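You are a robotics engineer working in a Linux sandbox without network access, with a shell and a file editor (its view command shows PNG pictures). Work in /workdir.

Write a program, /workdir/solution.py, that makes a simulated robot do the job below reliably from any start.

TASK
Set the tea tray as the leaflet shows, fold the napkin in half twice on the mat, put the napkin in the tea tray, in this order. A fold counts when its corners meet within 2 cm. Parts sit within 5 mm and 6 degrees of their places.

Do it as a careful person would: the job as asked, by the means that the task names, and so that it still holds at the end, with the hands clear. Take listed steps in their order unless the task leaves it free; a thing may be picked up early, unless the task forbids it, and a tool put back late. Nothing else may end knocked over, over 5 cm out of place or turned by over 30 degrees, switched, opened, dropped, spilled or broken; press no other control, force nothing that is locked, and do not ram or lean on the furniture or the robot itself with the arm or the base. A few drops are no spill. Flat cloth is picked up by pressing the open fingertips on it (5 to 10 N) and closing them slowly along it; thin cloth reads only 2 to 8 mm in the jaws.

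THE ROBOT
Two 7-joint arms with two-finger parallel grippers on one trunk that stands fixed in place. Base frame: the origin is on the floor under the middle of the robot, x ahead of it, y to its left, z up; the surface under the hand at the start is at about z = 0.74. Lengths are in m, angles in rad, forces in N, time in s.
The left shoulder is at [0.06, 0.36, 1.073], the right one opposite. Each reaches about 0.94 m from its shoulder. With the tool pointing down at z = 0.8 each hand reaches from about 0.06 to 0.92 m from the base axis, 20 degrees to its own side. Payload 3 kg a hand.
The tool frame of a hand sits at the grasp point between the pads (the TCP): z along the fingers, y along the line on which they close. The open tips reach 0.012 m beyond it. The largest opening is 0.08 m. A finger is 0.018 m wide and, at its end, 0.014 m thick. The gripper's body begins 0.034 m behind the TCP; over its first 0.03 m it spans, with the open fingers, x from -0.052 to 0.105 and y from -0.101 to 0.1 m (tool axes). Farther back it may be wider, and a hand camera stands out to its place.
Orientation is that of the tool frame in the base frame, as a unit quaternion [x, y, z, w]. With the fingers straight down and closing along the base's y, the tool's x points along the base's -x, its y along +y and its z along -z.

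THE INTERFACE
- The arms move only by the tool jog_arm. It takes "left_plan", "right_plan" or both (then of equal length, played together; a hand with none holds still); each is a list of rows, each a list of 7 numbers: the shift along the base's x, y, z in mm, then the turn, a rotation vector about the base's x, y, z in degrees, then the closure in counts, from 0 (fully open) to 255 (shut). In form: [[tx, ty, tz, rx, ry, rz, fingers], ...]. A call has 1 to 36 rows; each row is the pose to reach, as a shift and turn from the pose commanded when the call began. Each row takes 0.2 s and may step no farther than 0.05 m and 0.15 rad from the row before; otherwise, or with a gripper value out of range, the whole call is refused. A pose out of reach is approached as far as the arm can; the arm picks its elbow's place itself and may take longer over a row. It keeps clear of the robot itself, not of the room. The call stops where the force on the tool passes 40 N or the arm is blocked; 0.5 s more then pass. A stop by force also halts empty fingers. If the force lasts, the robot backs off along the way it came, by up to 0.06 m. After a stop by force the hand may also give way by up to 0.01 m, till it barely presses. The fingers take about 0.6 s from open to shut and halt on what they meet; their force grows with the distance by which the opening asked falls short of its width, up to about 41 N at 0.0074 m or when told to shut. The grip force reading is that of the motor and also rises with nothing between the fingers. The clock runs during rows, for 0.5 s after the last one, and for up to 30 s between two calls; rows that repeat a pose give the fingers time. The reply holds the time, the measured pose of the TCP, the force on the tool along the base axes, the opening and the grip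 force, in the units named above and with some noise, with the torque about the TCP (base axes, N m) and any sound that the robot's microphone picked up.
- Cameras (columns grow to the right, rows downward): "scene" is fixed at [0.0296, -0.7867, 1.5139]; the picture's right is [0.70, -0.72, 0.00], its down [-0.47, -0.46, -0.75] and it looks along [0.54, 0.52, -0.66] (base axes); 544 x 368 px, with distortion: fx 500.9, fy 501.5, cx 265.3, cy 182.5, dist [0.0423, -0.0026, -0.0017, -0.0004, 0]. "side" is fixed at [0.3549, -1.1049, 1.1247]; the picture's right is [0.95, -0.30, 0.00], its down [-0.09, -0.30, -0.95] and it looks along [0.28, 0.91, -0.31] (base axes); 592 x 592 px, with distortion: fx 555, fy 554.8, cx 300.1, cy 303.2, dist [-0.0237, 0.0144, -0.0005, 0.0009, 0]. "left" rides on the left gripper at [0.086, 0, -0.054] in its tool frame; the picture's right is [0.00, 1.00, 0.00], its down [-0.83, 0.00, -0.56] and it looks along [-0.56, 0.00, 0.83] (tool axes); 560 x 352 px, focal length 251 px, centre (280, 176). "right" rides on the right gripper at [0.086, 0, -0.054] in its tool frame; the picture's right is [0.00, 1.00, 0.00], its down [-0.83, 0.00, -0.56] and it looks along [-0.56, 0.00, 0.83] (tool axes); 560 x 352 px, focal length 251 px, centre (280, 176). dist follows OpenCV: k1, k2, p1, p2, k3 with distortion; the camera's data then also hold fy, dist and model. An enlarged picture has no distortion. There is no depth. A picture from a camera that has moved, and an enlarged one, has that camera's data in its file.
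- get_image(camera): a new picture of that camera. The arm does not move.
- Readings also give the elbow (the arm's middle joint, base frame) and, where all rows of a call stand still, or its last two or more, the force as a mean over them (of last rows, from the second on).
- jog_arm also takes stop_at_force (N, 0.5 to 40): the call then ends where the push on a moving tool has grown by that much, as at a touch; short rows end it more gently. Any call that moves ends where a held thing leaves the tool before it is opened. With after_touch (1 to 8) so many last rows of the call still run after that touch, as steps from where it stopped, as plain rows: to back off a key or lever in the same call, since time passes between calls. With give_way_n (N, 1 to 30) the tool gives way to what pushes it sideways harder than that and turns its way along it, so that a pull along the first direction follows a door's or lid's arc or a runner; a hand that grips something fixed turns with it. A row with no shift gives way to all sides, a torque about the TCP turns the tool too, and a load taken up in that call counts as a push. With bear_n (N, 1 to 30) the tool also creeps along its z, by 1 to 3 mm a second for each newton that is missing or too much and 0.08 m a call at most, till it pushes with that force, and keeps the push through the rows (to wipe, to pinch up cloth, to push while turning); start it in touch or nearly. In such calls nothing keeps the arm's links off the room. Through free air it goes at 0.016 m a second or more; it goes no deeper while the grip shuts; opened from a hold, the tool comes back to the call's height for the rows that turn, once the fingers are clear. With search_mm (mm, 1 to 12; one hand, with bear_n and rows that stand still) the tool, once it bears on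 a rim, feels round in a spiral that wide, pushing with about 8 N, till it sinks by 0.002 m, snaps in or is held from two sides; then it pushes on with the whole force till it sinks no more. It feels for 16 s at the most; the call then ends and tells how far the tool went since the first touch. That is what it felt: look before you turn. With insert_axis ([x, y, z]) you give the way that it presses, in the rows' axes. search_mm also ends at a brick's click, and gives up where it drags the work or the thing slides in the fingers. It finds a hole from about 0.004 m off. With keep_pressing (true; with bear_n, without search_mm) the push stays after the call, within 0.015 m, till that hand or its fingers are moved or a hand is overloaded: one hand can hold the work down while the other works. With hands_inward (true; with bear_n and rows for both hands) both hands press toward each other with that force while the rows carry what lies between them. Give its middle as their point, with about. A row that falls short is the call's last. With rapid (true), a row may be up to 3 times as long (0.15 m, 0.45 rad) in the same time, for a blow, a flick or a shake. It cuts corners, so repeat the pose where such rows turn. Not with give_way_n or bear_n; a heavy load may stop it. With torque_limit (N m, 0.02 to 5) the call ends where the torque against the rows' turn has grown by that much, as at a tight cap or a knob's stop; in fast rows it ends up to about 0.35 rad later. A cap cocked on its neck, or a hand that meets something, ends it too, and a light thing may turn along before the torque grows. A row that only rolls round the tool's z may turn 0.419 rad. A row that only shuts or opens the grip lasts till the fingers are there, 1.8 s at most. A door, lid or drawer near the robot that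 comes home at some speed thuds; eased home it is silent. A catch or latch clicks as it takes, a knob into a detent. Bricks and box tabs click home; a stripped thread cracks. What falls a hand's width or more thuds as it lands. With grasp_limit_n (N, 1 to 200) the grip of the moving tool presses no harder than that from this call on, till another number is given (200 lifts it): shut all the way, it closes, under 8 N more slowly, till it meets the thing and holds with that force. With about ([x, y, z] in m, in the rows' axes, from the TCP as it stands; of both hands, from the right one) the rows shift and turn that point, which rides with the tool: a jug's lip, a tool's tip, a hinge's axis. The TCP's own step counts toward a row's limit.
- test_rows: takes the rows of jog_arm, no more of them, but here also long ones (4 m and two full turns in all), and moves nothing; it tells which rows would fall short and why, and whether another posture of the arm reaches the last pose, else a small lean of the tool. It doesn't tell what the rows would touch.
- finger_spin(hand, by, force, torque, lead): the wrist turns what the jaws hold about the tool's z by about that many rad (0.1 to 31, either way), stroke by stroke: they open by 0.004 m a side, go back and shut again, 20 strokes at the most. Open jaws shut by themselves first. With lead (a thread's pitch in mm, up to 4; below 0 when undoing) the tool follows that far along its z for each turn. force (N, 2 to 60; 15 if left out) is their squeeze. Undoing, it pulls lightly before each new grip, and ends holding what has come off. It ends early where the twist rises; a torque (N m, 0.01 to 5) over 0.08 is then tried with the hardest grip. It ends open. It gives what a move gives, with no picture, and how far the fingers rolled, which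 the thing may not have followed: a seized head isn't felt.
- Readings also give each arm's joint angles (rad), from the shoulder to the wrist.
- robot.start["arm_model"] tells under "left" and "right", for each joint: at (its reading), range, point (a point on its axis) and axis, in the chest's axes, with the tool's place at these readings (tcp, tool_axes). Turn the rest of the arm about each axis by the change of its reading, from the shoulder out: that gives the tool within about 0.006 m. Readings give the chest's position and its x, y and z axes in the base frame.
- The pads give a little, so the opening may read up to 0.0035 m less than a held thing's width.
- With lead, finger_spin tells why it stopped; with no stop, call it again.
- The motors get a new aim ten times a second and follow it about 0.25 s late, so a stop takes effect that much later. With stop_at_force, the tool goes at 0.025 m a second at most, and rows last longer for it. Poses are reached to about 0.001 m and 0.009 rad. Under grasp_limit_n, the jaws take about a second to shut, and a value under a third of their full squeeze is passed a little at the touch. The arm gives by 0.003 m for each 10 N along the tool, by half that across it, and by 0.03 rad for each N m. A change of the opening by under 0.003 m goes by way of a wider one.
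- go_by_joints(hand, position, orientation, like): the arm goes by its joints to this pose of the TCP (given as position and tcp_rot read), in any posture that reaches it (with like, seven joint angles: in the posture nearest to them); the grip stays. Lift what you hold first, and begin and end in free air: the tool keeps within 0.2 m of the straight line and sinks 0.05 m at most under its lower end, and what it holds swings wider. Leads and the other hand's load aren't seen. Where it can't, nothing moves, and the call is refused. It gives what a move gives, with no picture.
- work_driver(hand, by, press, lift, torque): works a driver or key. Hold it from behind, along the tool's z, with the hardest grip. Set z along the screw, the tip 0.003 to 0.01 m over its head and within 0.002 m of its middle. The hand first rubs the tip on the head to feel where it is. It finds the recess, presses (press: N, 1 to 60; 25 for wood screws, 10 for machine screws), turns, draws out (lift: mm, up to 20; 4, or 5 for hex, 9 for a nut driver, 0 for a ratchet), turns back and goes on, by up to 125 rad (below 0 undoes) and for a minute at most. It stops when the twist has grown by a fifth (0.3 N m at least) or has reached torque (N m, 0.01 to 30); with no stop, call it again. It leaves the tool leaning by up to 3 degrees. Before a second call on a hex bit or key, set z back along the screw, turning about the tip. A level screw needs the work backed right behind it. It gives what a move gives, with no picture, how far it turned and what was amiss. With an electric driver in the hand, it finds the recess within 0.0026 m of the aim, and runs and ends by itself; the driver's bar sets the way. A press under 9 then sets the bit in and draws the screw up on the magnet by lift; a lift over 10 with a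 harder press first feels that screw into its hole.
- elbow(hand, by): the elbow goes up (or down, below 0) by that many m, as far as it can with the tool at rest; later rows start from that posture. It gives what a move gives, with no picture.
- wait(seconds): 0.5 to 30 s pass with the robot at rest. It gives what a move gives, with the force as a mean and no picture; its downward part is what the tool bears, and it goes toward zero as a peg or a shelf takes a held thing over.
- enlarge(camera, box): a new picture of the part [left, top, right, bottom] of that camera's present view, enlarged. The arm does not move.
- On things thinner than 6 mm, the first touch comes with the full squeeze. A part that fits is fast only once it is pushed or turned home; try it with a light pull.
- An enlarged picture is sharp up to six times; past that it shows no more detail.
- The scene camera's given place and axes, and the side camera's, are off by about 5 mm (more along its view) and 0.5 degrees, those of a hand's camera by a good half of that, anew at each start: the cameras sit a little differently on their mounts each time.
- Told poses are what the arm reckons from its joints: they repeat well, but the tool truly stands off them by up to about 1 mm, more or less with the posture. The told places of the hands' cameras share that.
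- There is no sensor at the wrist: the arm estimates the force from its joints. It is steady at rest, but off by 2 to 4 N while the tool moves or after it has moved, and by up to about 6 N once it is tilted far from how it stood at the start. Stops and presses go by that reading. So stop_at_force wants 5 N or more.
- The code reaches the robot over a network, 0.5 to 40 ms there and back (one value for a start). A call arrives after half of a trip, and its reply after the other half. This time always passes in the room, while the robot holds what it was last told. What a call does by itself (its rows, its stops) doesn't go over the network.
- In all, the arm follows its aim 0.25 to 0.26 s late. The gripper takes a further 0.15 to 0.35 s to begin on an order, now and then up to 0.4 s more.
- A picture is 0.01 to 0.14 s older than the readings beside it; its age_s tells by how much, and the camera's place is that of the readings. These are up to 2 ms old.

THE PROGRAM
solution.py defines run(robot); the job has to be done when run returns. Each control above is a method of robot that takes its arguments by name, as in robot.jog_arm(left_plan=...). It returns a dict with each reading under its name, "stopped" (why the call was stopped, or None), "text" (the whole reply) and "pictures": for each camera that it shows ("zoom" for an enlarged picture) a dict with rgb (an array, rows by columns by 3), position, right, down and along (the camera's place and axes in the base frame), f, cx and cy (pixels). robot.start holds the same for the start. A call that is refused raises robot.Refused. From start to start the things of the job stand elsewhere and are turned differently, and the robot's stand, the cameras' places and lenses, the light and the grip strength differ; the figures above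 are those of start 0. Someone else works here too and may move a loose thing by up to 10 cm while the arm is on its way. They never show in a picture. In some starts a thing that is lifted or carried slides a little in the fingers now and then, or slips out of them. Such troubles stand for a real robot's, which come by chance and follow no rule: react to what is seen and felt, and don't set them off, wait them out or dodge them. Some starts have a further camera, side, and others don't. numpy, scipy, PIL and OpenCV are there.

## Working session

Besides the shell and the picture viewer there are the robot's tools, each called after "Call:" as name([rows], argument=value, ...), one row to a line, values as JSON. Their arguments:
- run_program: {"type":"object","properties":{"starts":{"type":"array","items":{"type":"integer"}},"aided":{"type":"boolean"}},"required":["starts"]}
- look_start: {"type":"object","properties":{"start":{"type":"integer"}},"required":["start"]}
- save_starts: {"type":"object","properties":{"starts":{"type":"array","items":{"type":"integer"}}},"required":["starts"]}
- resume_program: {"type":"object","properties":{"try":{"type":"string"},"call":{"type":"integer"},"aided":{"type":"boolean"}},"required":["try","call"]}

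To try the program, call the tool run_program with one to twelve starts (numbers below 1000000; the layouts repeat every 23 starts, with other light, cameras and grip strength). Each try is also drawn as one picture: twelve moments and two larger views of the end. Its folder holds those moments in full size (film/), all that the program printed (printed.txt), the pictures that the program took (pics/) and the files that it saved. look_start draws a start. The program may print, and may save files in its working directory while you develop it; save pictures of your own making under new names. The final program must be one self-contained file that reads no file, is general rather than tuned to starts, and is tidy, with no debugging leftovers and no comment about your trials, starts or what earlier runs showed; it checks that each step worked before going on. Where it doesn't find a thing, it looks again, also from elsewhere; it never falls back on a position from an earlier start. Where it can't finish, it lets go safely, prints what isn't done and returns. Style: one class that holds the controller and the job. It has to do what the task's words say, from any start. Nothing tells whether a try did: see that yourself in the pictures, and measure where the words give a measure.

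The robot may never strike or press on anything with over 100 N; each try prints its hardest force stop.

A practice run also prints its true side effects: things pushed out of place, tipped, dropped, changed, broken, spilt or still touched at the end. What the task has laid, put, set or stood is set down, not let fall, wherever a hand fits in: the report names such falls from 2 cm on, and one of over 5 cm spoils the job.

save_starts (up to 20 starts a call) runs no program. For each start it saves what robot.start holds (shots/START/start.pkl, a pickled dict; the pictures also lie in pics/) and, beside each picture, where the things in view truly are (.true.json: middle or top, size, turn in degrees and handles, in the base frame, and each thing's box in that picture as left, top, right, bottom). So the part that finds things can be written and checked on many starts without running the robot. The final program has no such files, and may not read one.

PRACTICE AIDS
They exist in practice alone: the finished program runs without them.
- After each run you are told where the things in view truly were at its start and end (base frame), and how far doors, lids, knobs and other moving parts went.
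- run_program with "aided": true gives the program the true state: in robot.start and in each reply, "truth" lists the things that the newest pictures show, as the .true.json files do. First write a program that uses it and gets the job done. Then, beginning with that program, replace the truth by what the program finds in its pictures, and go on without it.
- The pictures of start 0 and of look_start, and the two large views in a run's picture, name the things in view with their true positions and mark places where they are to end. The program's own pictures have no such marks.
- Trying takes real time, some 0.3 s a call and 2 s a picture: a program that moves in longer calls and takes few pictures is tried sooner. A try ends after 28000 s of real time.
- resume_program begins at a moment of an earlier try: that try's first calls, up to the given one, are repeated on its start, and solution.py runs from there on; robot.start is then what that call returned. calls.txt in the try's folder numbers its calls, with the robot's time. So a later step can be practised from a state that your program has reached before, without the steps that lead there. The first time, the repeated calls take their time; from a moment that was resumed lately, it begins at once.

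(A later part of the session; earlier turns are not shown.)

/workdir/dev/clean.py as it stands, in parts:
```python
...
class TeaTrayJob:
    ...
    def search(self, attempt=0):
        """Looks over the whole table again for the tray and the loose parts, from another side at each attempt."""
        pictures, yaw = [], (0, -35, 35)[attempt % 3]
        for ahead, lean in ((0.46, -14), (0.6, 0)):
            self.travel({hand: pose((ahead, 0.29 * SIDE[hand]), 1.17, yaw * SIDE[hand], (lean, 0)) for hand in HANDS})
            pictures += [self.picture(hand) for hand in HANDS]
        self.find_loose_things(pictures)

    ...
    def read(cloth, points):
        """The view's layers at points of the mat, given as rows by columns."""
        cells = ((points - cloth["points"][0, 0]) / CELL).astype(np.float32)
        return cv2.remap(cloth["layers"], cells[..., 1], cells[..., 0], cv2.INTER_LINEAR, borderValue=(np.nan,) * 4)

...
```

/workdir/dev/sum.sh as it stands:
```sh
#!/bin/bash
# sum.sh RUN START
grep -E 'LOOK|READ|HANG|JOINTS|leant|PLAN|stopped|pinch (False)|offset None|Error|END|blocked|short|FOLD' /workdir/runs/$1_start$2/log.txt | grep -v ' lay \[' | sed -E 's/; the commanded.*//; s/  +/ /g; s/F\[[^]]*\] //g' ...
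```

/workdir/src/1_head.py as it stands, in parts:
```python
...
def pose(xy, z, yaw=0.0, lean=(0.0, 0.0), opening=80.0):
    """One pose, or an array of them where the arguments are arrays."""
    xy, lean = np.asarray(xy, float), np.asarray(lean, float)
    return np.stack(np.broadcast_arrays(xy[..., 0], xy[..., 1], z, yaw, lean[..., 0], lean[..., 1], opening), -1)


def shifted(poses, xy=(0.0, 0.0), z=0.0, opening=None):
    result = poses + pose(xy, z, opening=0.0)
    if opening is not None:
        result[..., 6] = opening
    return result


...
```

Call:
run_program(starts=[0,1,3,6,7,9,10,13,17,19,20,21], aided=true)

```text
start 0: the program ran to its end; ended at 83 s after 37 calls; force stops 0; side effects: tray napkin is still touched; picture: runs/061_start0/film.png
truly, at the start (base frame, m): tea tray middle [0.597, -0.429, 0.751], turned 28.0 degrees; tea caddy middle [0.768, 0.355, 0.776], turned -107.0 degrees; sugar tin middle [0.587, 0.372, 0.767], turned 173.0 degrees; milk powder tin middle [0.488, 0.379, 0.765], turned 177.0 degrees; enamel cup middle [0.672, 0.409, 0.771], turned 69.0 degrees; napkin middle [0.58, 0.03, 0.762], its own corners [[0.534, 0.124, 0.744], [0.552, 0.016, 0.744], [0.627, 0.014, 0.773], [0.614, 0.112, 0.747]], 24% lying open; mat top [0.57, 0.045, 0.743], turned -90.0 degrees; tea tray top [0.564, -0.446, 0.746], turned 28.0 degrees; tea tray leaflet middle [0.925, -0.056, 0.873], turned -87.0 degrees
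truly, at the end (base frame, m): tea tray middle [0.597, -0.429, 0.751], turned 28.0 degrees; tea caddy middle [0.768, 0.355, 0.776], turned -107.0 degrees; sugar tin middle [0.587, 0.372, 0.767], turned 173.0 degrees; milk powder tin middle [0.488, 0.379, 0.765], turned 177.0 degrees; enamel cup middle [0.672, 0.409, 0.771], turned 69.0 degrees; napkin middle [0.559, 0.031, 0.753], its own corners [[0.623, 0.094, 0.752], [0.679, 0.2, 0.755], [0.539, 0.105, 0.744], [0.465, -0.172, 0.754]], 40% lying open; mat top [0.57, 0.045, 0.743], turned -90.0 degrees; tea tray top [0.564, -0.446, 0.746], turned 28.0 degrees; tea tray leaflet middle [0.925, -0.056, 0.873], turned -87.0 degrees
ValueError('could not broadcast input array from shape (12,) into shape ()')

start 1: the program ran to its end; ended at 249 s after 106 calls; force stops 1, the hardest at 40 N; side effects: tray napkin is still touched; picture: runs/061_start1/film.png
truly, at the start (base frame, m): tea tray middle [0.684, 0.454, 0.751], turned -78.0 degrees; tea caddy middle [0.867, -0.374, 0.776], turned -127.0 degrees; sugar tin middle [0.777, -0.448, 0.767], turned 17.0 degrees; milk powder tin middle [0.691, -0.345, 0.765], turned 46.0 degrees; enamel cup middle [0.564, -0.432, 0.771], turned 130.0 degrees; napkin middle [0.728, -0.033, 0.761], its own corners [[0.774, -0.114, 0.745], [0.736, -0.011, 0.744], [0.603, 0.085, 0.745], [0.727, -0.104, 0.744]], 29% lying open; mat top [0.73, -0.045, 0.743], turned 90.0 degrees; tea tray top [0.676, 0.492, 0.746], turned -78.0 degrees; tea tray leaflet middle [0.378, 0.017, 0.873], turned 91.0 degrees
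truly, at the end (base frame, m): tea tray middle [0.684, 0.454, 0.751], turned -78.0 degrees; tea caddy middle [0.867, -0.374, 0.776], turned -127.0 degrees; sugar tin middle [0.777, -0.448, 0.767], turned 17.0 degrees; milk powder tin middle [0.691, -0.345, 0.765], turned 46.0 degrees; enamel cup middle [0.564, -0.432, 0.771], turned 130.0 degrees; napkin middle [0.706, -0.052, 0.746], its own corners [[0.598, 0.093, 0.744], [0.887, -0.07, 0.744], [0.876, -0.058, 0.75], [0.617, 0.08, 0.758]], 47% lying open; mat top [0.73, -0.045, 0.743], turned 90.0 degrees; tea tray top [0.676, 0.492, 0.746], turned -78.0 degrees; tea tray leaflet middle [0.378, 0.017, 0.873], turned 91.0 degrees
ValueError('could not broadcast input array from shape (12,) into shape ()')

start 3: the program ran to its end; ended at 156 s after 74 calls; force stops 1, the hardest at 41 N; side effects: none; picture: runs/061_start3/film.png
truly, at the start (base frame, m): tea tray middle [0.44, -0.398, 0.751], turned 165.0 degrees; tea caddy middle [0.376, 0.415, 0.776], turned 141.0 degrees; sugar tin middle [0.282, 0.432, 0.767], turned -170.0 degrees; milk powder tin middle [0.479, 0.425, 0.765], turned -119.0 degrees; enamel cup middle [0.625, 0.362, 0.771], turned 33.0 degrees; napkin middle [0.421, 0.071, 0.76], its own corners [[0.376, 0.168, 0.772], [0.395, 0.063, 0.744], [0.468, 0.043, 0.774], [0.491, 0.142, 0.744]], 24% lying open; tea tray top [0.477, -0.408, 0.746], turned 165.0 degrees; tea tray leaflet middle [0.74, 0.064, 0.873], turned -95.0 degrees
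truly, at the end (base frame, m): tea tray middle [0.44, -0.398, 0.751], turned 165.0 degrees; tea caddy middle [0.376, 0.415, 0.776], turned 141.0 degrees; sugar tin middle [0.282, 0.432, 0.767], turned -170.0 degrees; milk powder tin middle [0.479, 0.425, 0.765], turned -119.0 degrees; enamel cup middle [0.625, 0.362, 0.771], turned 33.0 degrees; napkin middle [0.442, 0.145, 0.757], its own corners [[0.434, 0.142, 0.744], [0.383, 0.315, 0.748], [0.348, 0.171, 0.744], [0.465, 0.06, 0.75]], 33% lying open; tea tray top [0.477, -0.408, 0.746], turned 165.0 degrees; tea tray leaflet middle [0.74, 0.064, 0.873], turned -95.0 degrees
ValueError('could not broadcast input array from shape (12,) into shape ()')

start 6: the program ran to its end; ended at 110 s after 51 calls; force stops 0; side effects: tray napkin is still touched; picture: runs/061_start6/film.png
truly, at the start (base frame, m): tea tray middle [0.548, -0.343, 0.751], turned 167.0 degrees; tea caddy middle [0.825, 0.315, 0.776], turned -155.0 degrees; sugar tin middle [0.588, 0.524, 0.767], turned 85.0 degrees; milk powder tin middle [0.702, 0.391, 0.765], turned -50.0 degrees; enamel cup middle [0.485, 0.487, 0.771], turned 0.0 degrees; napkin middle [0.524, 0.078, 0.761], its own corners [[0.434, 0.126, 0.744], [0.495, 0.047, 0.743], [0.635, -0.031, 0.744], [0.529, 0.152, 0.744]], 30% lying open; mat top [0.52, 0.095, 0.743], turned -90.0 degrees; tea tray top [0.586, -0.351, 0.746], turned 167.0 degrees; tea tray leaflet middle [0.858, -0.032, 0.873], turned -93.0 degrees
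truly, at the end (base frame, m): tea tray middle [0.548, -0.343, 0.751], turned 167.0 degrees; tea caddy middle [0.825, 0.315, 0.776], turned -155.0 degrees; sugar tin middle [0.588, 0.524, 0.767], turned 85.0 degrees; milk powder tin middle [0.702, 0.391, 0.765], turned -50.0 degrees; enamel cup middle [0.485, 0.487, 0.771], turned 0.0 degrees; napkin middle [0.548, 0.143, 0.751], its own corners [[0.493, 0.26, 0.754], [0.434, 0.022, 0.743], [0.686, -0.021, 0.744], [0.675, 0.268, 0.744]], 60% lying open; mat top [0.52, 0.095, 0.743], turned -90.0 degrees; tea tray top [0.586, -0.351, 0.746], turned 167.0 degrees; tea tray leaflet middle [0.858, -0.032, 0.873], turned -93.0 degrees
ValueError('could not broadcast input array from shape (12,) into shape ()')

start 7: the program ran to its end; ended at 351 s after 150 calls; force stops 0; side effects: none; picture: runs/061_start7/film.png
truly, at the start (base frame, m): tea tray middle [0.689, 0.429, 0.751], turned 73.0 degrees; tea caddy middle [0.525, -0.356, 0.776], turned 80.0 degrees; sugar tin middle [0.776, -0.414, 0.767], turned 123.0 degrees; milk powder tin middle [0.664, -0.382, 0.765], turned 129.0 degrees; enamel cup middle [0.896, -0.399, 0.771], turned 46.0 degrees; napkin middle [0.772, -0.021, 0.761], its own corners [[0.89, -0.042, 0.754], [0.792, 0.019, 0.744], [0.753, -0.009, 0.786], [0.754, -0.094, 0.744]], 24% lying open; mat top [0.73, -0.045, 0.743], turned 90.0 degrees; tea tray top [0.678, 0.393, 0.746], turned 73.0 degrees; tea tray leaflet middle [0.388, -0.016, 0.873], turned 93.0 degrees
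truly, at the end (base frame, m): tea tray middle [0.689, 0.429, 0.751], turned 73.0 degrees; tea caddy middle [0.525, -0.356, 0.776], turned 80.0 degrees; sugar tin middle [0.776, -0.414, 0.767], turned 123.0 degrees; milk powder tin middle [0.664, -0.382, 0.765], turned 129.0 degrees; enamel cup middle [0.896, -0.399, 0.771], turned 46.0 degrees; napkin middle [0.687, 0.391, 0.751], its own corners [[0.77, 0.451, 0.747], [0.787, 0.432, 0.747], [0.791, 0.443, 0.747], [0.774, 0.434, 0.764]], 26% lying open; mat top [0.73, -0.045, 0.743], turned 90.0 degrees; tea tray top [0.678, 0.393, 0.746], turned 73.0 degrees

start 9: the program ran to its end; ended at 84 s after 37 calls; force stops 0; side effects: tray napkin is still touched; picture: runs/061_start9/film.png
truly, at the start (base frame, m): tea tray middle [0.512, -0.371, 0.751], turned -162.0 degrees; tea caddy middle [0.826, 0.295, 0.776], turned -46.0 degrees; sugar tin middle [0.432, 0.463, 0.767], turned 3.0 degrees; milk powder tin middle [0.66, 0.414, 0.765], turned -51.0 degrees; enamel cup middle [0.539, 0.498, 0.771], turned 101.0 degrees; napkin middle [0.502, 0.113, 0.76], its own corners [[0.448, 0.207, 0.744], [0.479, 0.094, 0.744], [0.543, -0.033, 0.744], [0.547, 0.193, 0.744]], 31% lying open; mat top [0.52, 0.095, 0.743], turned -90.0 degrees; tea tray top [0.548, -0.36, 0.746], turned -162.0 degrees; tea tray leaflet middle [0.849, -0.033, 0.873], turned -99.0 degrees
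truly, at the end (base frame, m): tea tray middle [0.512, -0.371, 0.751], turned -162.0 degrees; tea caddy middle [0.826, 0.295, 0.776], turned -46.0 degrees; sugar tin middle [0.432, 0.463, 0.767], turned 3.0 degrees; milk powder tin middle [0.66, 0.414, 0.765], turned -51.0 degrees; enamel cup middle [0.539, 0.498, 0.771], turned 101.0 degrees; napkin middle [0.575, 0.093, 0.756], its own corners [[0.606, -0.113, 0.744], [0.56, 0.031, 0.744], [0.561, 0.327, 0.77], [0.565, 0.052, 0.744]], 41% lying open; mat top [0.52, 0.095, 0.743], turned -90.0 degrees; tea tray top [0.548, -0.36, 0.746], turned -162.0 degrees; tea tray leaflet middle [0.849, -0.033, 0.873], turned -99.0 degrees
ValueError('could not broadcast input array from shape (12,) into shape ()')

start 10: the program ran to its end; ended at 96 s after 38 calls; force stops 0; side effects: tray napkin is still touched; picture: runs/061_start10/film.png
truly, at the start (base frame, m): tea tray middle [0.68, -0.398, 0.751], turned -83.0 degrees; tea caddy middle [0.859, 0.368, 0.776], turned 49.0 degrees; sugar tin middle [0.7, 0.322, 0.767], turned 26.0 degrees; milk powder tin middle [0.553, 0.413, 0.765], turned 97.0 degrees; enamel cup middle [0.709, 0.435, 0.771], turned 96.0 degrees; napkin middle [0.694, 0.019, 0.763], its own corners [[0.615, 0.078, 0.753], [0.672, -0.026, 0.744], [0.82, -0.076, 0.745], [0.682, 0.105, 0.745]], 29% lying open; mat top [0.67, 0.045, 0.743], turned -90.0 degrees; tea tray top [0.676, -0.36, 0.746], turned -83.0 degrees; tea tray leaflet middle [0.998, -0.202, 0.873], turned -94.0 degrees
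truly, at the end (base frame, m): tea tray middle [0.68, -0.398, 0.751], turned -83.0 degrees; tea caddy middle [0.859, 0.368, 0.776], turned 49.0 degrees; sugar tin middle [0.7, 0.322, 0.767], turned 26.0 degrees; milk powder tin middle [0.553, 0.413, 0.765], turned 97.0 degrees; enamel cup middle [0.709, 0.435, 0.771], turned 96.0 degrees; napkin middle [0.66, 0.073, 0.754], its own corners [[0.701, 0.005, 0.744], [0.808, -0.077, 0.753], [0.656, 0.088, 0.745], [0.588, 0.198, 0.784]], 42% lying open; mat top [0.67, 0.045, 0.743], turned -90.0 degrees; tea tray top [0.676, -0.36, 0.746], turned -83.0 degrees; tea tray leaflet middle [0.998, -0.202, 0.873], turned -94.0 degrees
ValueError('could not broadcast input array from shape (12,) into shape ()')

start 13: the program ran to its end; ended at 86 s after 37 calls; force stops 0; side effects: tray napkin is still touched; picture: runs/061_start13/film.png
truly, at the start (base frame, m): tea tray middle [0.761, 0.34, 0.751], turned -158.0 degrees; tea caddy middle [0.482, -0.402, 0.776], turned 44.0 degrees; sugar tin middle [0.798, -0.507, 0.767], turned 0.0 degrees; milk powder tin middle [0.89, -0.506, 0.765], turned 136.0 degrees; enamel cup middle [0.669, -0.447, 0.771], turned 129.0 degrees; napkin middle [0.8, -0.156, 0.761], its own corners [[0.921, -0.18, 0.749], [0.84, -0.112, 0.743], [0.739, -0.152, 0.797], [0.819, -0.285, 0.744]], 29% lying open; mat top [0.78, -0.145, 0.743], turned 90.0 degrees; tea tray top [0.796, 0.354, 0.746], turned -158.0 degrees; tea tray leaflet middle [0.439, 0.02, 0.873], turned 88.0 degrees
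truly, at the end (base frame, m): tea tray middle [0.761, 0.34, 0.751], turned -158.0 degrees; tea caddy middle [0.482, -0.402, 0.776], turned 44.0 degrees; sugar tin middle [0.798, -0.507, 0.767], turned 0.0 degrees; milk powder tin middle [0.89, -0.506, 0.765], turned 136.0 degrees; enamel cup middle [0.669, -0.447, 0.771], turned 129.0 degrees; napkin middle [0.733, -0.133, 0.753], its own corners [[0.778, -0.185, 0.744], [0.793, -0.336, 0.748], [0.757, -0.206, 0.744], [0.671, 0.085, 0.752]], 43% lying open; mat top [0.78, -0.145, 0.743], turned 90.0 degrees; tea tray top [0.796, 0.354, 0.746], turned -158.0 degrees; tea tray leaflet middle [0.439, 0.02, 0.873], turned 88.0 degrees
ValueError('could not broadcast input array from shape (12,) into shape ()')

start 17: the program ran to its end; ended at 175 s after 72 calls; force stops 0; side effects: tray napkin is still touched; picture: runs/061_start17/film.png
truly, at the start (base frame, m): tea tray middle [0.704, 0.314, 0.751], turned -9.0 degrees; tea caddy middle [0.462, -0.37, 0.776], turned 135.0 degrees; sugar tin middle [0.743, -0.543, 0.767], turned -50.0 degrees; milk powder tin middle [0.592, -0.551, 0.765], turned -152.0 degrees; enamel cup middle [0.798, -0.448, 0.771], turned -68.0 degrees; napkin middle [0.73, -0.151, 0.761], its own corners [[0.795, -0.237, 0.749], [0.752, -0.134, 0.744], [0.699, -0.1, 0.801], [0.698, -0.251, 0.744]], 28% lying open; mat top [0.73, -0.145, 0.743], turned 90.0 degrees; tea tray top [0.666, 0.32, 0.746], turned -9.0 degrees; tea tray leaflet middle [0.395, -0.072, 0.873], turned 83.0 degrees
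truly, at the end (base frame, m): tea tray middle [0.704, 0.314, 0.751], turned -9.0 degrees; tea caddy middle [0.462, -0.37, 0.776], turned 135.0 degrees; sugar tin middle [0.743, -0.543, 0.767], turned -50.0 degrees; milk powder tin middle [0.592, -0.551, 0.765], turned -152.0 degrees; enamel cup middle [0.798, -0.448, 0.771], turned -68.0 degrees; napkin middle [0.613, -0.11, 0.75], its own corners [[0.473, -0.214, 0.742], [0.531, 0.071, 0.745], [0.521, -0.201, 0.741], [0.806, -0.229, 0.748]], 49% lying open; mat top [0.73, -0.145, 0.743], turned 90.0 degrees; tea tray top [0.666, 0.32, 0.746], turned -9.0 degrees; tea tray leaflet middle [0.393, -0.071, 0.873], turned 83.0 degrees
ValueError('could not broadcast input array from shape (12,) into shape ()')

start 19: the program ran to its end; ended at 83 s after 38 calls; force stops 0; side effects: tray napkin is still touched; picture: runs/061_start19/film.png
truly, at the start (base frame, m): tea tray middle [0.695, 0.275, 0.751], turned -62.0 degrees; tea caddy middle [0.602, -0.6, 0.776], turned -168.0 degrees; sugar tin middle [0.632, -0.511, 0.767], turned -45.0 degrees; milk powder tin middle [0.77, -0.599, 0.765], turned -48.0 degrees; enamel cup middle [0.862, -0.587, 0.771], turned -15.0 degrees; napkin middle [0.73, -0.207, 0.76], its own corners [[0.764, -0.284, 0.745], [0.755, -0.18, 0.744], [0.682, -0.069, 0.744], [0.686, -0.287, 0.744]], 30% lying open; mat top [0.73, -0.195, 0.743], turned 90.0 degrees; tea tray top [0.678, 0.309, 0.746], turned -62.0 degrees; tea tray leaflet middle [0.373, -0.061, 0.873], turned 89.0 degrees
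truly, at the end (base frame, m): tea tray middle [0.695, 0.275, 0.751], turned -62.0 degrees; tea caddy middle [0.602, -0.6, 0.776], turned -168.0 degrees; sugar tin middle [0.632, -0.511, 0.767], turned -45.0 degrees; milk powder tin middle [0.77, -0.599, 0.765], turned -48.0 degrees; enamel cup middle [0.862, -0.587, 0.771], turned -15.0 degrees; napkin middle [0.744, -0.201, 0.752], its own corners [[0.801, -0.41, 0.744], [0.692, -0.281, 0.744], [0.73, 0.036, 0.762], [0.681, -0.224, 0.744]], 45% lying open; mat top [0.73, -0.195, 0.743], turned 90.0 degrees; tea tray top [0.678, 0.309, 0.746], turned -62.0 degrees; tea tray leaflet middle [0.373, -0.061, 0.873], turned 89.0 degrees
ValueError('could not broadcast input array from shape (12,) into shape ()')

start 20: the program ran to its end; ended at 77 s after 38 calls; force stops 0; side effects: tray napkin is still touched; picture: runs/061_start20/film.png
truly, at the start (base frame, m): tea tray middle [0.715, 0.281, 0.751], turned 28.0 degrees; tea caddy middle [0.829, -0.496, 0.776], turned 180.0 degrees; sugar tin middle [0.895, -0.574, 0.767], turned -169.0 degrees; milk powder tin middle [0.754, -0.525, 0.765], turned 163.0 degrees; enamel cup middle [0.79, -0.62, 0.771], turned -112.0 degrees; napkin middle [0.724, -0.12, 0.761], its own corners [[0.758, -0.211, 0.76], [0.76, -0.106, 0.744], [0.712, 0.041, 0.744], [0.663, -0.187, 0.744]], 30% lying open; mat top [0.73, -0.195, 0.743], turned 90.0 degrees; tea tray top [0.682, 0.264, 0.746], turned 28.0 degrees; tea tray leaflet middle [0.366, -0.138, 0.873], turned 89.0 degrees
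truly, at the end (base frame, m): tea tray middle [0.715, 0.281, 0.751], turned 28.0 degrees; tea caddy middle [0.829, -0.496, 0.776], turned 180.0 degrees; sugar tin middle [0.895, -0.574, 0.767], turned -169.0 degrees; milk powder tin middle [0.754, -0.525, 0.765], turned 163.0 degrees; enamel cup middle [0.79, -0.62, 0.771], turned -112.0 degrees; napkin middle [0.702, -0.213, 0.751], its own corners [[0.658, -0.428, 0.744], [0.744, -0.231, 0.744], [0.72, 0.03, 0.774], [0.727, -0.256, 0.743]], 34% lying open; mat top [0.73, -0.195, 0.743], turned 90.0 degrees; tea tray top [0.682, 0.264, 0.746], turned 28.0 degrees; tea tray leaflet middle [0.366, -0.138, 0.873], turned 89.0 degrees
ValueError('could not broadcast input array from shape (12,) into shape ()')

start 21: the program ran to its end; ended at 35 s after 22 calls; force stops 0; side effects: tray napkin is still touched; picture: runs/061_start21/film.png
truly, at the start (base frame, m): tea tray middle [0.687, 0.353, 0.751], turned 158.0 degrees; tea caddy middle [0.527, -0.487, 0.776], turned -28.0 degrees; sugar tin middle [0.714, -0.503, 0.767], turned -19.0 degrees; milk powder tin middle [0.841, -0.55, 0.765], turned 166.0 degrees; enamel cup middle [0.719, -0.422, 0.771], turned -174.0 degrees; napkin middle [0.751, -0.171, 0.761], its own corners [[0.81, -0.255, 0.744], [0.8, -0.148, 0.744], [0.73, -0.128, 0.789], [0.709, -0.276, 0.744]], 28% lying open; mat top [0.73, -0.145, 0.743], turned 90.0 degrees; tea tray top [0.722, 0.339, 0.746], turned 158.0 degrees; tea tray leaflet middle [0.421, -0.066, 0.873], turned 88.0 degrees
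truly, at the end (base frame, m): tea tray middle [0.687, 0.353, 0.751], turned 158.0 degrees; tea caddy middle [0.527, -0.487, 0.776], turned -28.0 degrees; sugar tin middle [0.714, -0.503, 0.767], turned -19.0 degrees; milk powder tin middle [0.841, -0.55, 0.765], turned 166.0 degrees; enamel cup middle [0.719, -0.422, 0.771], turned -174.0 degrees; napkin middle [0.752, -0.172, 0.76], its own corners [[0.809, -0.254, 0.744], [0.8, -0.148, 0.744], [0.724, -0.136, 0.789], [0.723, -0.275, 0.744]], 28% lying open; mat top [0.73, -0.145, 0.743], turned 90.0 degrees; tea tray top [0.722, 0.339, 0.746], turned 158.0 degrees; tea tray leaflet middle [0.421, -0.066, 0.873], turned 88.0 degrees
ValueError('could not broadcast input array from shape (12,) into shape ()')
```

```bash
cd /workdir; python3 - <<'EOF'
def sub(f,old,new):
    s=open(f).read(); assert s.count(old)==1,(f,old,s.count(old)); open(f,'w').write(s.replace(old,new))
sub('src/1_head.py','''    result = poses + pose(xy, z, opening=0.0)
    if opening is not None:
        result[..., 6] = opening
    return result
''','''    if opening is None:
        return poses + pose(xy, z, opening=0.0)
    return poses * (np.arange(7) < 6) + pose(xy, z, opening=opening)
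''')
EOF
for s in 0 1 3 6 9 10 13 17 19 20 21; do echo == $s; grep -B9 '  File' runs/061_start$s/log.txt | head -9 | grep -E 'pinch|PLAN|\. ' | tail -4 | cut -c1-260 | sed -E 's/  +/ /g'; done; dev/sum.sh 061 7 220
```

```text
== 0
 67.9 #30 pinch [{left:{down:[0.6638, 0.1622, 0.758, -124.8811, 0.0, 0.0, 46.0], sweep:[-0.0, -0.0], bare:False, thin:0.0008, thick:0.0200}, right:{down:[0.4695, -0.1434, 0.758, 63.6509, -5.3261, -10.7533, 46.0], sweep:[0.0, 0.0], bare:True, thin:0.0008, 
 . l[0.6644, 0.1626, 0.757] F[-0.9, 1.6, 1.8] w0.0425 g4.0 touch
 . l[0.6647, 0.1623, 0.7568] F[-0.9, 0.8, 7.4] w0.0 g32.0 
 . r[0.4693, -0.1432, 0.7584] F[0.6, 0.2, 3.3] w0.0022 g39.1 
== 1
 238.9 #100 pinch [{right:{down:[0.6745, -0.1079, 0.758, 60.4575, 5.9168, 10.4399, 44.0], sweep:[0.0, 0.0], bare:False, thin:0.0008, thick:0.0060}, left:{down:[0.7453, 0.009, 0.758, -119.5425, -7.8891, -13.9198, 44.0], sweep:[-0.0, -0.0], bare:False, thin:
 . r[0.6742, -0.108, 0.7585] F[-1.4, -0.4, 2.7] w0.0442 g0.0 touch
 . l[0.7455, 0.009, 0.7587] F[0.7, 0.2, 1.4] w0.0438 g0.1 touch
 . l[0.746, 0.0089, 0.7584] F[-0.7, 0.4, 6.7] w0.0019 g36.8 r[0.6749, -0.1078, 0.7582] F[1.0, 1.0, 7.5] w0.0019 g35.7 
== 3
 . l[0.5048, 0.3215, 1.1246] F[-0.2, 1.8, -0.7] w0.0459 g0.0 left hand out of reach, approached as far as the arm can: row 1 (row 1: the arm would meet the other arm; short by 0.015 m and 0.122 rad)
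 . l[0.5048, 0.3215, 1.1246] F[-0.5, 1.4, -0.6] w0.0459 g0.1 left hand out of reach, approached as far as the arm can: row 1 (row 1: the arm would meet the other arm; short by 0.004 m and 0.0 rad)
 . l[0.5048, 0.3215, 1.1246] F[-0.4, 1.3, -1.6] w0.0 g17.1 
 . l[0.5048, 0.3215, 1.1249] F[-0.3, 0.2, 0.6] w0.0 g16.9 left hand out of reach, approached as far as the arm can: row 2 (row 2: the arm would meet the other arm; short by 0.009 m and 0.0 rad)
== 6
 . r[0.4404, 0.0277, 0.7569] F[1.5, -1.3, 1.0] w0.0405 g0.0 touch
 . l[0.4458, 0.2424, 0.7594] F[-1.4, 0.7, 2.4] w0.0396 g0.1 touch
 . l[0.4462, 0.2428, 0.7589] F[-0.6, 0.3, 8.1] w0.0022 g35.3 r[0.4406, 0.0285, 0.7566] F[-0.7, -0.5, 8.2] w0.0 g22.0 
 . l[0.4458, 0.2432, 0.7653] F[-1.4, -2.1, -0.9] w0.0022 g34.5 r[0.4406, 0.0275, 0.7626] F[0.1, -0.8, -0.8] w0.0 g21.5 stopped in row 3 (right hand): the held thing left the tool; the commanded pose is now the measured one
== 9
 63.6 #30 pinch [{right:{down:[0.5168, 0.0026, 0.758, 14.3391, 0.0, 0.0, 46.0], sweep:[0.0, 0.0], bare:False, thin:0.0008, thick:0.0200}, left:{down:[0.5589, 0.2826, 0.758, -81.8082, 0.0, 0.0, 46.0], sweep:[0.0, -0.0], bare:True, thin:0.0008, thick:0.0200
 . r[0.5171, 0.0026, 0.7576] F[0.2, -0.1, 2.1] w0.0466 g0.1 touch
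 . r[0.5179, 0.0026, 0.7564] F[-0.5, -1.7, 6.5] w0.0 g13.1 
 . l[0.5589, 0.2831, 0.7568] F[0.2, -1.6, 0.2] w0.0022 g22.1 
== 10
 81.2 #31 pinch [{left:{down:[0.567, 0.2242, 0.758, -54.85, 0.0, 0.0, 46.0], sweep:[0.0, -0.0], bare:True, thin:0.0008, thick:0.0200}, right:{down:[0.7729, -0.0563, 0.758, 125.4152, 0.0, 0.0, 46.0], sweep:[-0.0, 0.0], bare:False, thin:0.0008, thick:0.0200
 . r[0.7738, -0.0562, 0.7566] F[0.3, 0.7, 1.0] w0.0458 g0.0 touch
 . r[0.774, -0.0558, 0.7564] F[-2.1, 1.2, 8.0] w0.0 g22.9 
 . l[0.5672, 0.2238, 0.7576] F[0.4, 0.3, 3.3] w0.0026 g35.9 
== 13
 65.8 #30 pinch [{left:{down:[0.6775, 0.0615, 0.758, -86.045, 0.0, 0.0, 46.0], sweep:[0.0, -0.0], bare:True, thin:0.0008, thick:0.0200}, right:{down:[0.7759, -0.295, 0.758, 100.044, 0.0, 0.0, 46.0], sweep:[-0.0, 0.0], bare:False, thin:0.0008, thick:0.0200
 . r[0.7766, -0.2954, 0.7563] F[-1.2, 0.3, 2.2] w0.0458 g0.1 touch
 . r[0.7771, -0.2951, 0.7562] F[-1.3, 2.1, 7.3] w0.0 g22.0 
 . l[0.677, 0.0613, 0.7562] F[0.8, -1.1, 0.7] w0.0021 g40.2 
== 17
 162.9 #66 pinch [{right:{down:[0.5095, -0.1996, 0.758, 38.3259, -18.8279, -14.8832, 46.0], sweep:[0.0, 0.0], bare:False, thin:0.0008, thick:0.0200}, left:{down:[0.5343, 0.0484, 0.758, -199.4815, -20.7405, 7.3371, 46.0], sweep:[0.0, -0.0], bare:False, thin
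 . r[0.5099, -0.1999, 0.7627] F[1.9, -2.0, 0.5] w0.0465 g0.0 touch
 . l[0.5343, 0.0479, 0.7591] F[0.4, 1.7, 2.6] w0.0458 g0.0 touch
 . l[0.5346, 0.0485, 0.758] F[-1.4, 2.2, 7.5] w0.0025 g39.4 r[0.5106, -0.1995, 0.7564] F[3.2, -2.7, 7.8] w0.0 g26.7 
== 19
 66.2 #31 pinch [{right:{down:[0.6554, -0.1802, 0.758, 13.0327, 0.0, 0.0, 46.0], sweep:[0.0, 0.0], bare:False, thin:0.0008, thick:0.0200}, left:{down:[0.7325, 0.0063, 0.758, -97.9353, 0.0, 0.0, 46.0], sweep:[-0.0, -0.0], bare:True, thin:0.0008, thick:0.02
 . r[0.6556, -0.18, 0.7569] F[0.3, 0.6, 1.0] w0.046 g0.1 touch
 . r[0.6562, -0.1797, 0.7561] F[1.6, 2.1, 6.4] w0.0 g27.4 
 . l[0.7326, 0.0064, 0.7569] F[-1.6, -0.1, -0.8] w0.0021 g35.9 
== 20
 60.5 #31 pinch [{left:{down:[0.7124, -0.0141, 0.758, -95.0317, 0.0, 0.0, 46.0], sweep:[-0.0, -0.0], bare:True, thin:0.0008, thick:0.0200}, right:{down:[0.7405, -0.298, 0.758, 162.5116, 0.0, 0.0, 46.0], sweep:[-0.0, 0.0], bare:False, thin:0.0008, thick:0.
 . r[0.7419, -0.2974, 0.759] F[-0.4, -0.2, 3.1] w0.0464 g0.1 touch
 . r[0.7416, -0.2959, 0.7584] F[-0.4, 2.7, 7.0] w0.0 g22.9 
 . l[0.7121, -0.014, 0.7572] F[1.5, -0.6, 0.9] w0.0022 g39.5 
== 21
 PLAN rope cost 0.74 site [0.8315, -0.3182, 300.0578] r [ 0.712 -0.242] 91>120 t0 L0
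 25.9 #17 pinch [{right:{down:[0.7117, -0.242, 0.758, 91.4378, 0.0, 0.0, 46.0], sweep:[-0.0, 0.0], bare:False, thin:0.0008, thick:0.0200}}] 
 . r[0.7118, -0.2426, 0.757] F[-0.1, -2.6, -0.1] w0.0461 g0.2 touch
 . r[0.7119, -0.2418, 0.7565] F[-3.0, -3.0, 7.7] w0.0 g23.5 
 21.1 #15 LOOK p9 area 0.24 0.40 0.40 0.40 0.40 [194 104 117 186] [173 239]
 FOLD dists [48, 85, 115, 119, 141, 146] open 0.24 mid [0.772, -0.021]
 PLAN rope cost 1.54 site [0.6383, 0.1476, 104.9262] r [0.671 0. ] -36>-75 t0 L12
 56.2 #27 LOOK p11 area 0.35 0.40 0.40 0.40 0.40 [283 93 275 150] [270 333]
 FOLD dists [69, 134, 154, 220, 286, 353] open 0.34 mid [0.679, 0.012]
 PLAN rope cost -0.15 site [0.6383, 0.1476, 104.9262] r [ 0.713 -0.148] 90>-75 t0 L12
 92.1 #39 LOOK p13 area 0.37 0.66 0.40 0.40 0.96 [181 271 136 308] [222 411]
 FOLD dists [83, 171, 228, 229, 308, 451] open 0.37 mid [0.676, -0.049]
 PLAN triangle cost 0.03 site [0.7949, -0.0158, -0.0738] l [0.646 0.112] -70>-90 t0 L0 r [ 0.719 -0.226] 99>90 t0 L0
 130.6 #53 LOOK p16 area 0.44 0.40 0.59 0.40 0.40 [ 79 209 315 429] [398 285]
 FOLD dists [136, 189, 300, 309, 310, 453] open 0.44 mid [0.767, -0.004]
 PLAN sheet cost 1.47 site [0.5598, -0.0455, 179.9262] r [ 0.805 -0.202] 110>45 t0 L32 l [0.654 0.008] 10>-45 t0 L44
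 JOINTS go_by_joints left [-0.4, -0.5, 0.4, 2.4, 0.2, 1.2, -0.9] [-0.0, -0.5, 0.1, 2.4, 0.1, 1.2, -0.8] None
 169.9 #69 LOOK p19 area 0.82 0.96 0.69 0.40 0.40 [249 329 288 320] [451 388]
 FOLD dists [272, 274, 286, 327, 354, 456] open 0.8 mid [0.681, -0.019]
 JOINTS go_by_joints left [0.2, 0.1, 0.4, 2.0, -0.1, 0.6, -3.0] [0.2, 0.1, 0.4, 2.0, -0.1, 0.6, -3.0] None
 187.7 #80 LOOK p21 area 0.88 0.95 0.76 0.86 0.40 [272 336 331 308] [430 450]
 FOLD dists [263, 280, 321, 329, 407, 432] open 0.86 mid [0.672, -0.017]
 JOINTS go_by_joints right [0.3, 0.4, 0.5, 1.5, -0.7, 1.4, -1.4] [1.0, 0.4, -0.4, 1.5, -0.4, 1.3, -1.6] None
 206.4 #89 LOOK p22 area 0.96 0.97 0.94 0.92 0.40 [300 334 334 319] [476 432]
 FOLD dists [296, 296, 332, 333, 406, 478] open 0.93 mid [0.674, -0.022]
 NOPLAN first 2
 JOINTS go_by_joints right [0.8, -0.3, -0.6, 2.2, -0.2, 1.2, -0.6] [0.1, -0.2, -0.1, 2.2, -0.0, 1.2, -0.7] None
 224.7 #97 LOOK p23 area 0.95 0.97 0.94 0.91 0.40 [305 335 332 309] [478 426]
 FOLD dists [287, 304, 328, 333, 402, 478] open 0.92 mid [0.685, -0.011]
 PLAN first cost 0.88 site [0.6368, -0.0086, 224.9262] r [ 0.701 -0.152] 96>135 t0 L44 l [0.679 0.129] -83>-45 t0 L12
 259.1 #111 LOOK p26 area 0.53 0.40 0.81 0.71 0.82 [161 358 135 331] [375 374]
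 FOLD dists [37, 38, 287, 319, 323, 356] open 0.52 mid [0.691, 0.045]
 READ [[-3, 21], [-15, 22], [-3, 1]] w [-7, -52] [0.98 0.97] true [[[1, 23], [12, -14]], [[-1, 4], [-20, 36]]]
 272.7 #118 LOOK p27 area 0.51 0.89 0.85 0.62 0.97 [165 339 139 333] [367 370]
 FOLD dists [15, 17, 309, 323, 324, 338] open 0.5 mid [0.697, 0.043]
 READ [[0, 3], [-11, 5], [-6, 2]] w [2, -41] [0.95 0.98] true [[[0, 4], [10, -10]], [[0, 3], [-3, 18]]]
 PLAN second cost 0.07 site [0.5749, -0.0155, 179.9262] r [ 0.646 -0.003] 41>90 t12 L12 l [0.756 0.094] -139>-90 t16 L16
 285.4 #123 LOOK p30 area 0.51 0.89 0.84 0.67 0.98 [166 340 135 336] [368 371]
 FOLD dists [15, 17, 309, 323, 324, 338] open 0.5 mid [0.697, 0.043]
 READ [[0, 2], [-11, 4], [-5, 1]] w [3, -44] [0.95 0.98] true [[[0, 4], [10, -10]], [[-1, 4], [-4, 19]]]
 PLAN second cost 0.07 site [0.5749, -0.0155, 179.9262] r [ 0.646 -0.003] 41>90 t12 L12 l [0.756 0.094] -139>-90 t16 L16
 JOINTS go_by_joints right [-0.7, -0.3, 0.7, 2.0, 0.2, 1.4, -0.9] [-0.0, -0.2, 0.1, 2.0, 0.0, 1.4, -0.7] None
 320.7 #138 LOOK p33 area 0.26 0.62 0.62 0.66 0.55 [145 166 160 171] [235 220]
 FOLD dists [1, 10, 11, 12, 21, 22] open 0.25 mid [0.639, -0.016]
 READ [[3, 21], [3, 13], [-1, -8]] w [9, 10] [0.92 0.94] true [[], [[10, 11], [6, 0], [1, -9], [11, 10]]]
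 PLAN carry cost 0.00 site [0.6202, 0.4119, 163.0] l [ 0.576 -0.013] -88>-107 t0 L0
 351.2 #150 LOOK p35 area 0.29 0.40 0.40 0.90 0.72 [187 169 179 184] [245 263]
 FOLD dists [12, 13, 17, 19, 22, 25] open 0.26 mid [0.687, 0.391]
 READ [[-4, 4], [-2, -1], [-16, -5]] w [11, 6] [0.99 0.97] true [[], [[21, -4], [-1, 9], [-2, -2], [12, 11]]]
END 351.2 {tea caddy:[0.5242, -0.357, 0.74], sugar tin:[0.7749, -0.4152, 0.74], milk powder tin:[0.6637, -0.3817, 0.74], enamel cup:[0.8955, -0.4004, 0.74]} [0.6887, 0.4307, 73.0]
```

View /workdir/runs/061_start7/film.png

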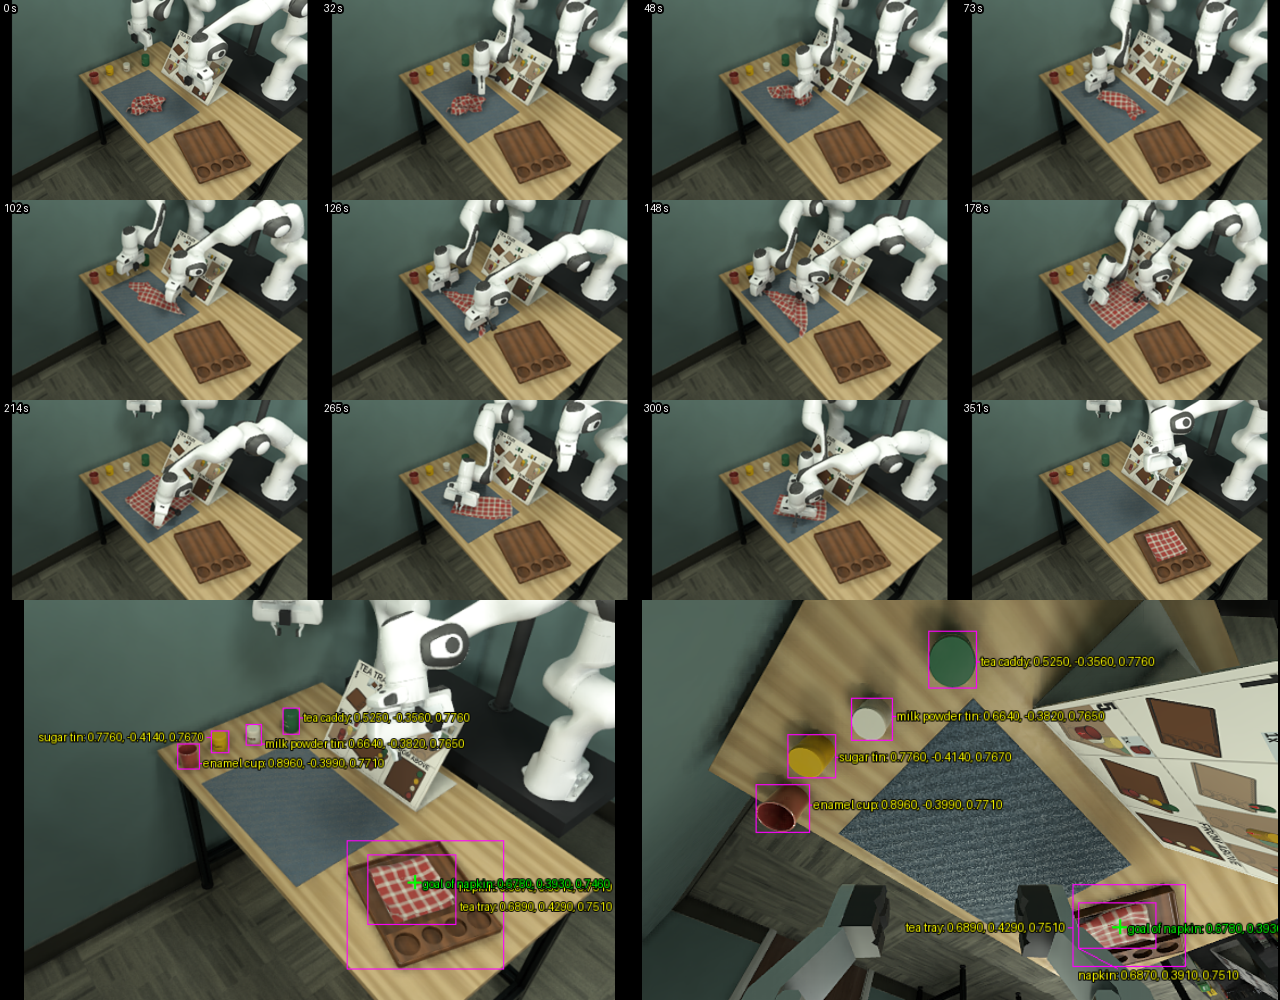

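```bash
cd /workdir; grep -A14 'PLAN' runs/061_start3/log.txt | tail -22 | cut -c1-330 | sed -E 's/  +/ /g'; cat > dev/pst.py <<'EOF'
import sys,glob,re,collections
C=collections.defaultdict(list)
for run in sys.argv[1:]:
  for f in sorted(glob.glob(f'/workdir/runs/{run}_start*/log.txt')):
    L=open(f).read().split('\n'); name=None; inp=False; seq=None
    for l in L:
        m=re.search(r'PLAN (\w+) cost',l)
        if m: name=m.group(1)
        if re.search(r'#\d+ +pinch',l): inp=True; seq={'l':[], 'r':[]}; continue
        if inp and ('-> pinch' in l or 'File' in l):
            inp=False
            for h in seq:
                if seq[h]: C[name].append(' '.join(f'{1000*w:.1f}'+b for w,b in seq[h]))
        if inp and ' . ' in l and 'touch' not in l and 'left the' not in l:
            for h,fz,w in re.findall(r'([lr])\[[^]]*\] F\[[^,]*,[^,]*,([^]]*)\] w([\d.]+)',l): seq[h].append((float(w),'' if float(fz)>4.5 else 'b'))
for k,v in C.items(): print(k,len(v),' | '.join(v))
EOF
python3 dev/pst.py 058 061
```

```text
 . r[0.4393, 0.2478, 0.8674] F[-0.4, 0.2, -1.7] w0.0033 g4.2 right hand out of reach, approached as far as the arm can: row 1 (row 1: the arm would meet the other arm; short by 0.015 m and 0.0 rad)
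 . r[0.4393, 0.2478, 0.8674] F[-0.1, 0.4, -1.7] w0.0033 g4.0 right hand out of reach, approached as far as the arm can: row 1 (row 1: the arm would meet the other arm; short by 0.015 m and 0.0 rad)
 134.6 #55 let_go [[right], [0.0, 0.0], False] 
 . r[0.4393, 0.2479, 0.8675] F[-0.6, 1.0, -1.7] w0.0466 g0.1 right hand out of reach, approached as far as the arm can: row 1 (row 1: the arm would meet the other arm; short by 0.022 m and 0.0 rad)
 -> lay {cost:1.7580, site:[0.401, 0.2952, 89.8084], grips:[[0.4386, 0.247, -102.9339]], ways:{right:<(11, 7)>}, done:False}
 . l[0.5054, 0.33, 1.1196] F[-1.0, 0.3, -0.9] w0.047 g0.1 r[0.4392, 0.2457, 0.8685] F[-0.7, 0.6, -1.4] w0.0466 g0.1 left hand out of reach, approached as far as the arm can: row 1 (row 1: the arm would meet the other arm; short by 0.007 m and 0.017 rad) / right hand out of reach, approached as far as the arm can: row 
--
 PLAN rope cost 1.77 site [0.388, -0.098, 254.8084] l [0.428 0.251] -199>75 t11 L12
 . l[0.5048, 0.3215, 1.1246] F[-0.2, 0.8, -0.4] w0.0799 g0.1 r[0.4401, 0.2345, 0.8744] F[-0.2, 0.3, -0.8] w0.0795 g0.0 left hand out of reach, approached as far as the arm can: row 1 (row 1: the arm would meet the other arm; short by 0.006 m and 0.052 rad) / right hand out of reach, approached as far as the arm can:
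 pic p022_halve_lay left 
 148.9 #69 offset [<cloth>, <cloth>, [0.4281, 0.2508], False] 
 -> offset [0.0, 0.0004]
 148.9 #69 pinch [{left:{down:[0.4281, 0.2512, 0.758, -198.9285, -10.4052, 3.5683, 46.0], sweep:[-0.0, 0.0], bare:True, thin:0.0008, thick:0.0200}}] 
 . l[0.5048, 0.3215, 1.1246] F[-0.2, 1.8, -0.7] w0.0459 g0.0 left hand out of reach, approached as far as the arm can: row 1 (row 1: the arm would meet the other arm; short by 0.015 m and 0.122 rad)
 . l[0.5048, 0.3215, 1.1246] F[-0.5, 1.4, -0.6] w0.0459 g0.1 left hand out of reach, approached as far as the arm can: row 1 (row 1: the arm would meet the other arm; short by 0.004 m and 0.0 rad)
 . l[0.5048, 0.3215, 1.1246] F[-0.4, 1.3, -1.6] w0.0 g17.1 
 . l[0.5048, 0.3215, 1.1249] F[-0.3, 0.2, 0.6] w0.0 g16.9 left hand out of reach, approached as far as the arm can: row 2 (row 2: the arm would meet the other arm; short by 0.009 m and 0.0 rad)
~~~~~~~~~~~~~~^^
 File "solution.py", line 1671, in place_napkin
 fold = self.halve()
 File "solution.py", line 1519, in halve
 last = next((name for name, choices in self.ways_to_open(cloth) if self.lay(name, cloth, choices)), None)
rope 28 1.8 | 2.2 | 2.3 | 1.9 | 2.1 | 2.1 | 2.2 | 1.4 | 1.9b | 2.2 | 12.3 | 2.0 | 2.4 | 1.8 | 2.2 | 6.9 | 1.9 | 1.7 | 2.1 | 2.2 | 0.0 | 4.4 | 3.3 | 45.9b 45.9b 0.0b 0.0b | 2.2 | 3.2 | 2.2 | 2.2
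triangle 28 1.8 | 2.2b | 1.9 | 2.2b | 2.1b | 0.0 1.9 | 2.1b | 2.1b | 1.8 | 6.5b | 1.9 | 2.2b | 2.2b | 2.2b | 2.5b | 2.2 | 2.2b | 2.1 | 0.0 | 2.2b | 2.6b | 0.0 | 2.1b | 0.0 | 2.1b | 2.3b | 2.2b | 2.2
sheet 52 2.2 | 2.2b | 2.2 | 1.6 | 1.9b | 1.9 | 3.1 | 6.0 | 2.0b | 0.0 0.0 1.8 | 2.3 | 2.1b | 2.2 | 1.8 | 2.1 | 2.3b | 2.1b | 1.7 | 2.2b | 0.0 1.9 | 1.9 | 0.0 0.0 0.0 | 1.8b | 2.2 | 2.2b | 3.0 | 2.2b | 4.1 | 2.2b | 36.3b 1.9b | 2.2b | 0.0 1.7 | 2.2b | 5.0 | 6.1b | 2.2b | 8.9 | 2.1 | 2.5 | 0.0 | 2.1b | 0.0 | 2.2b | 0.0 | 1.9 | 7.8 | 2.9 | 2.4b | 1.5 | 2.0b | 2.2b | 0.0
square 10 1.8b | 8.6 | 1.9 | 3.0 | 1.9 | 0.0 1.9 | 1.9 | 9.0 | 2.2 | 0.0
first 18 0.0 2.2 | 1.8 | 2.1 | 8.8 | 1.7 | 2.1 | 1.9 | 6.5 | 2.2 | 10.0 | 8.7 | 7.8 | 2.2 | 9.8 | 1.9 | 1.9 | 1.8 | 2.0
second 12 0.0 7.2 | 1.8 1.8 1.8 | 2.0b 2.2 2.2 | 1.7b | 0.0 1.7 | 1.5 1.9 1.9 | 8.1 | 0.0 2.6b 2.6b | 1.9 | 1.9 | 3.0 | 3.2
carry 1 5.0
```

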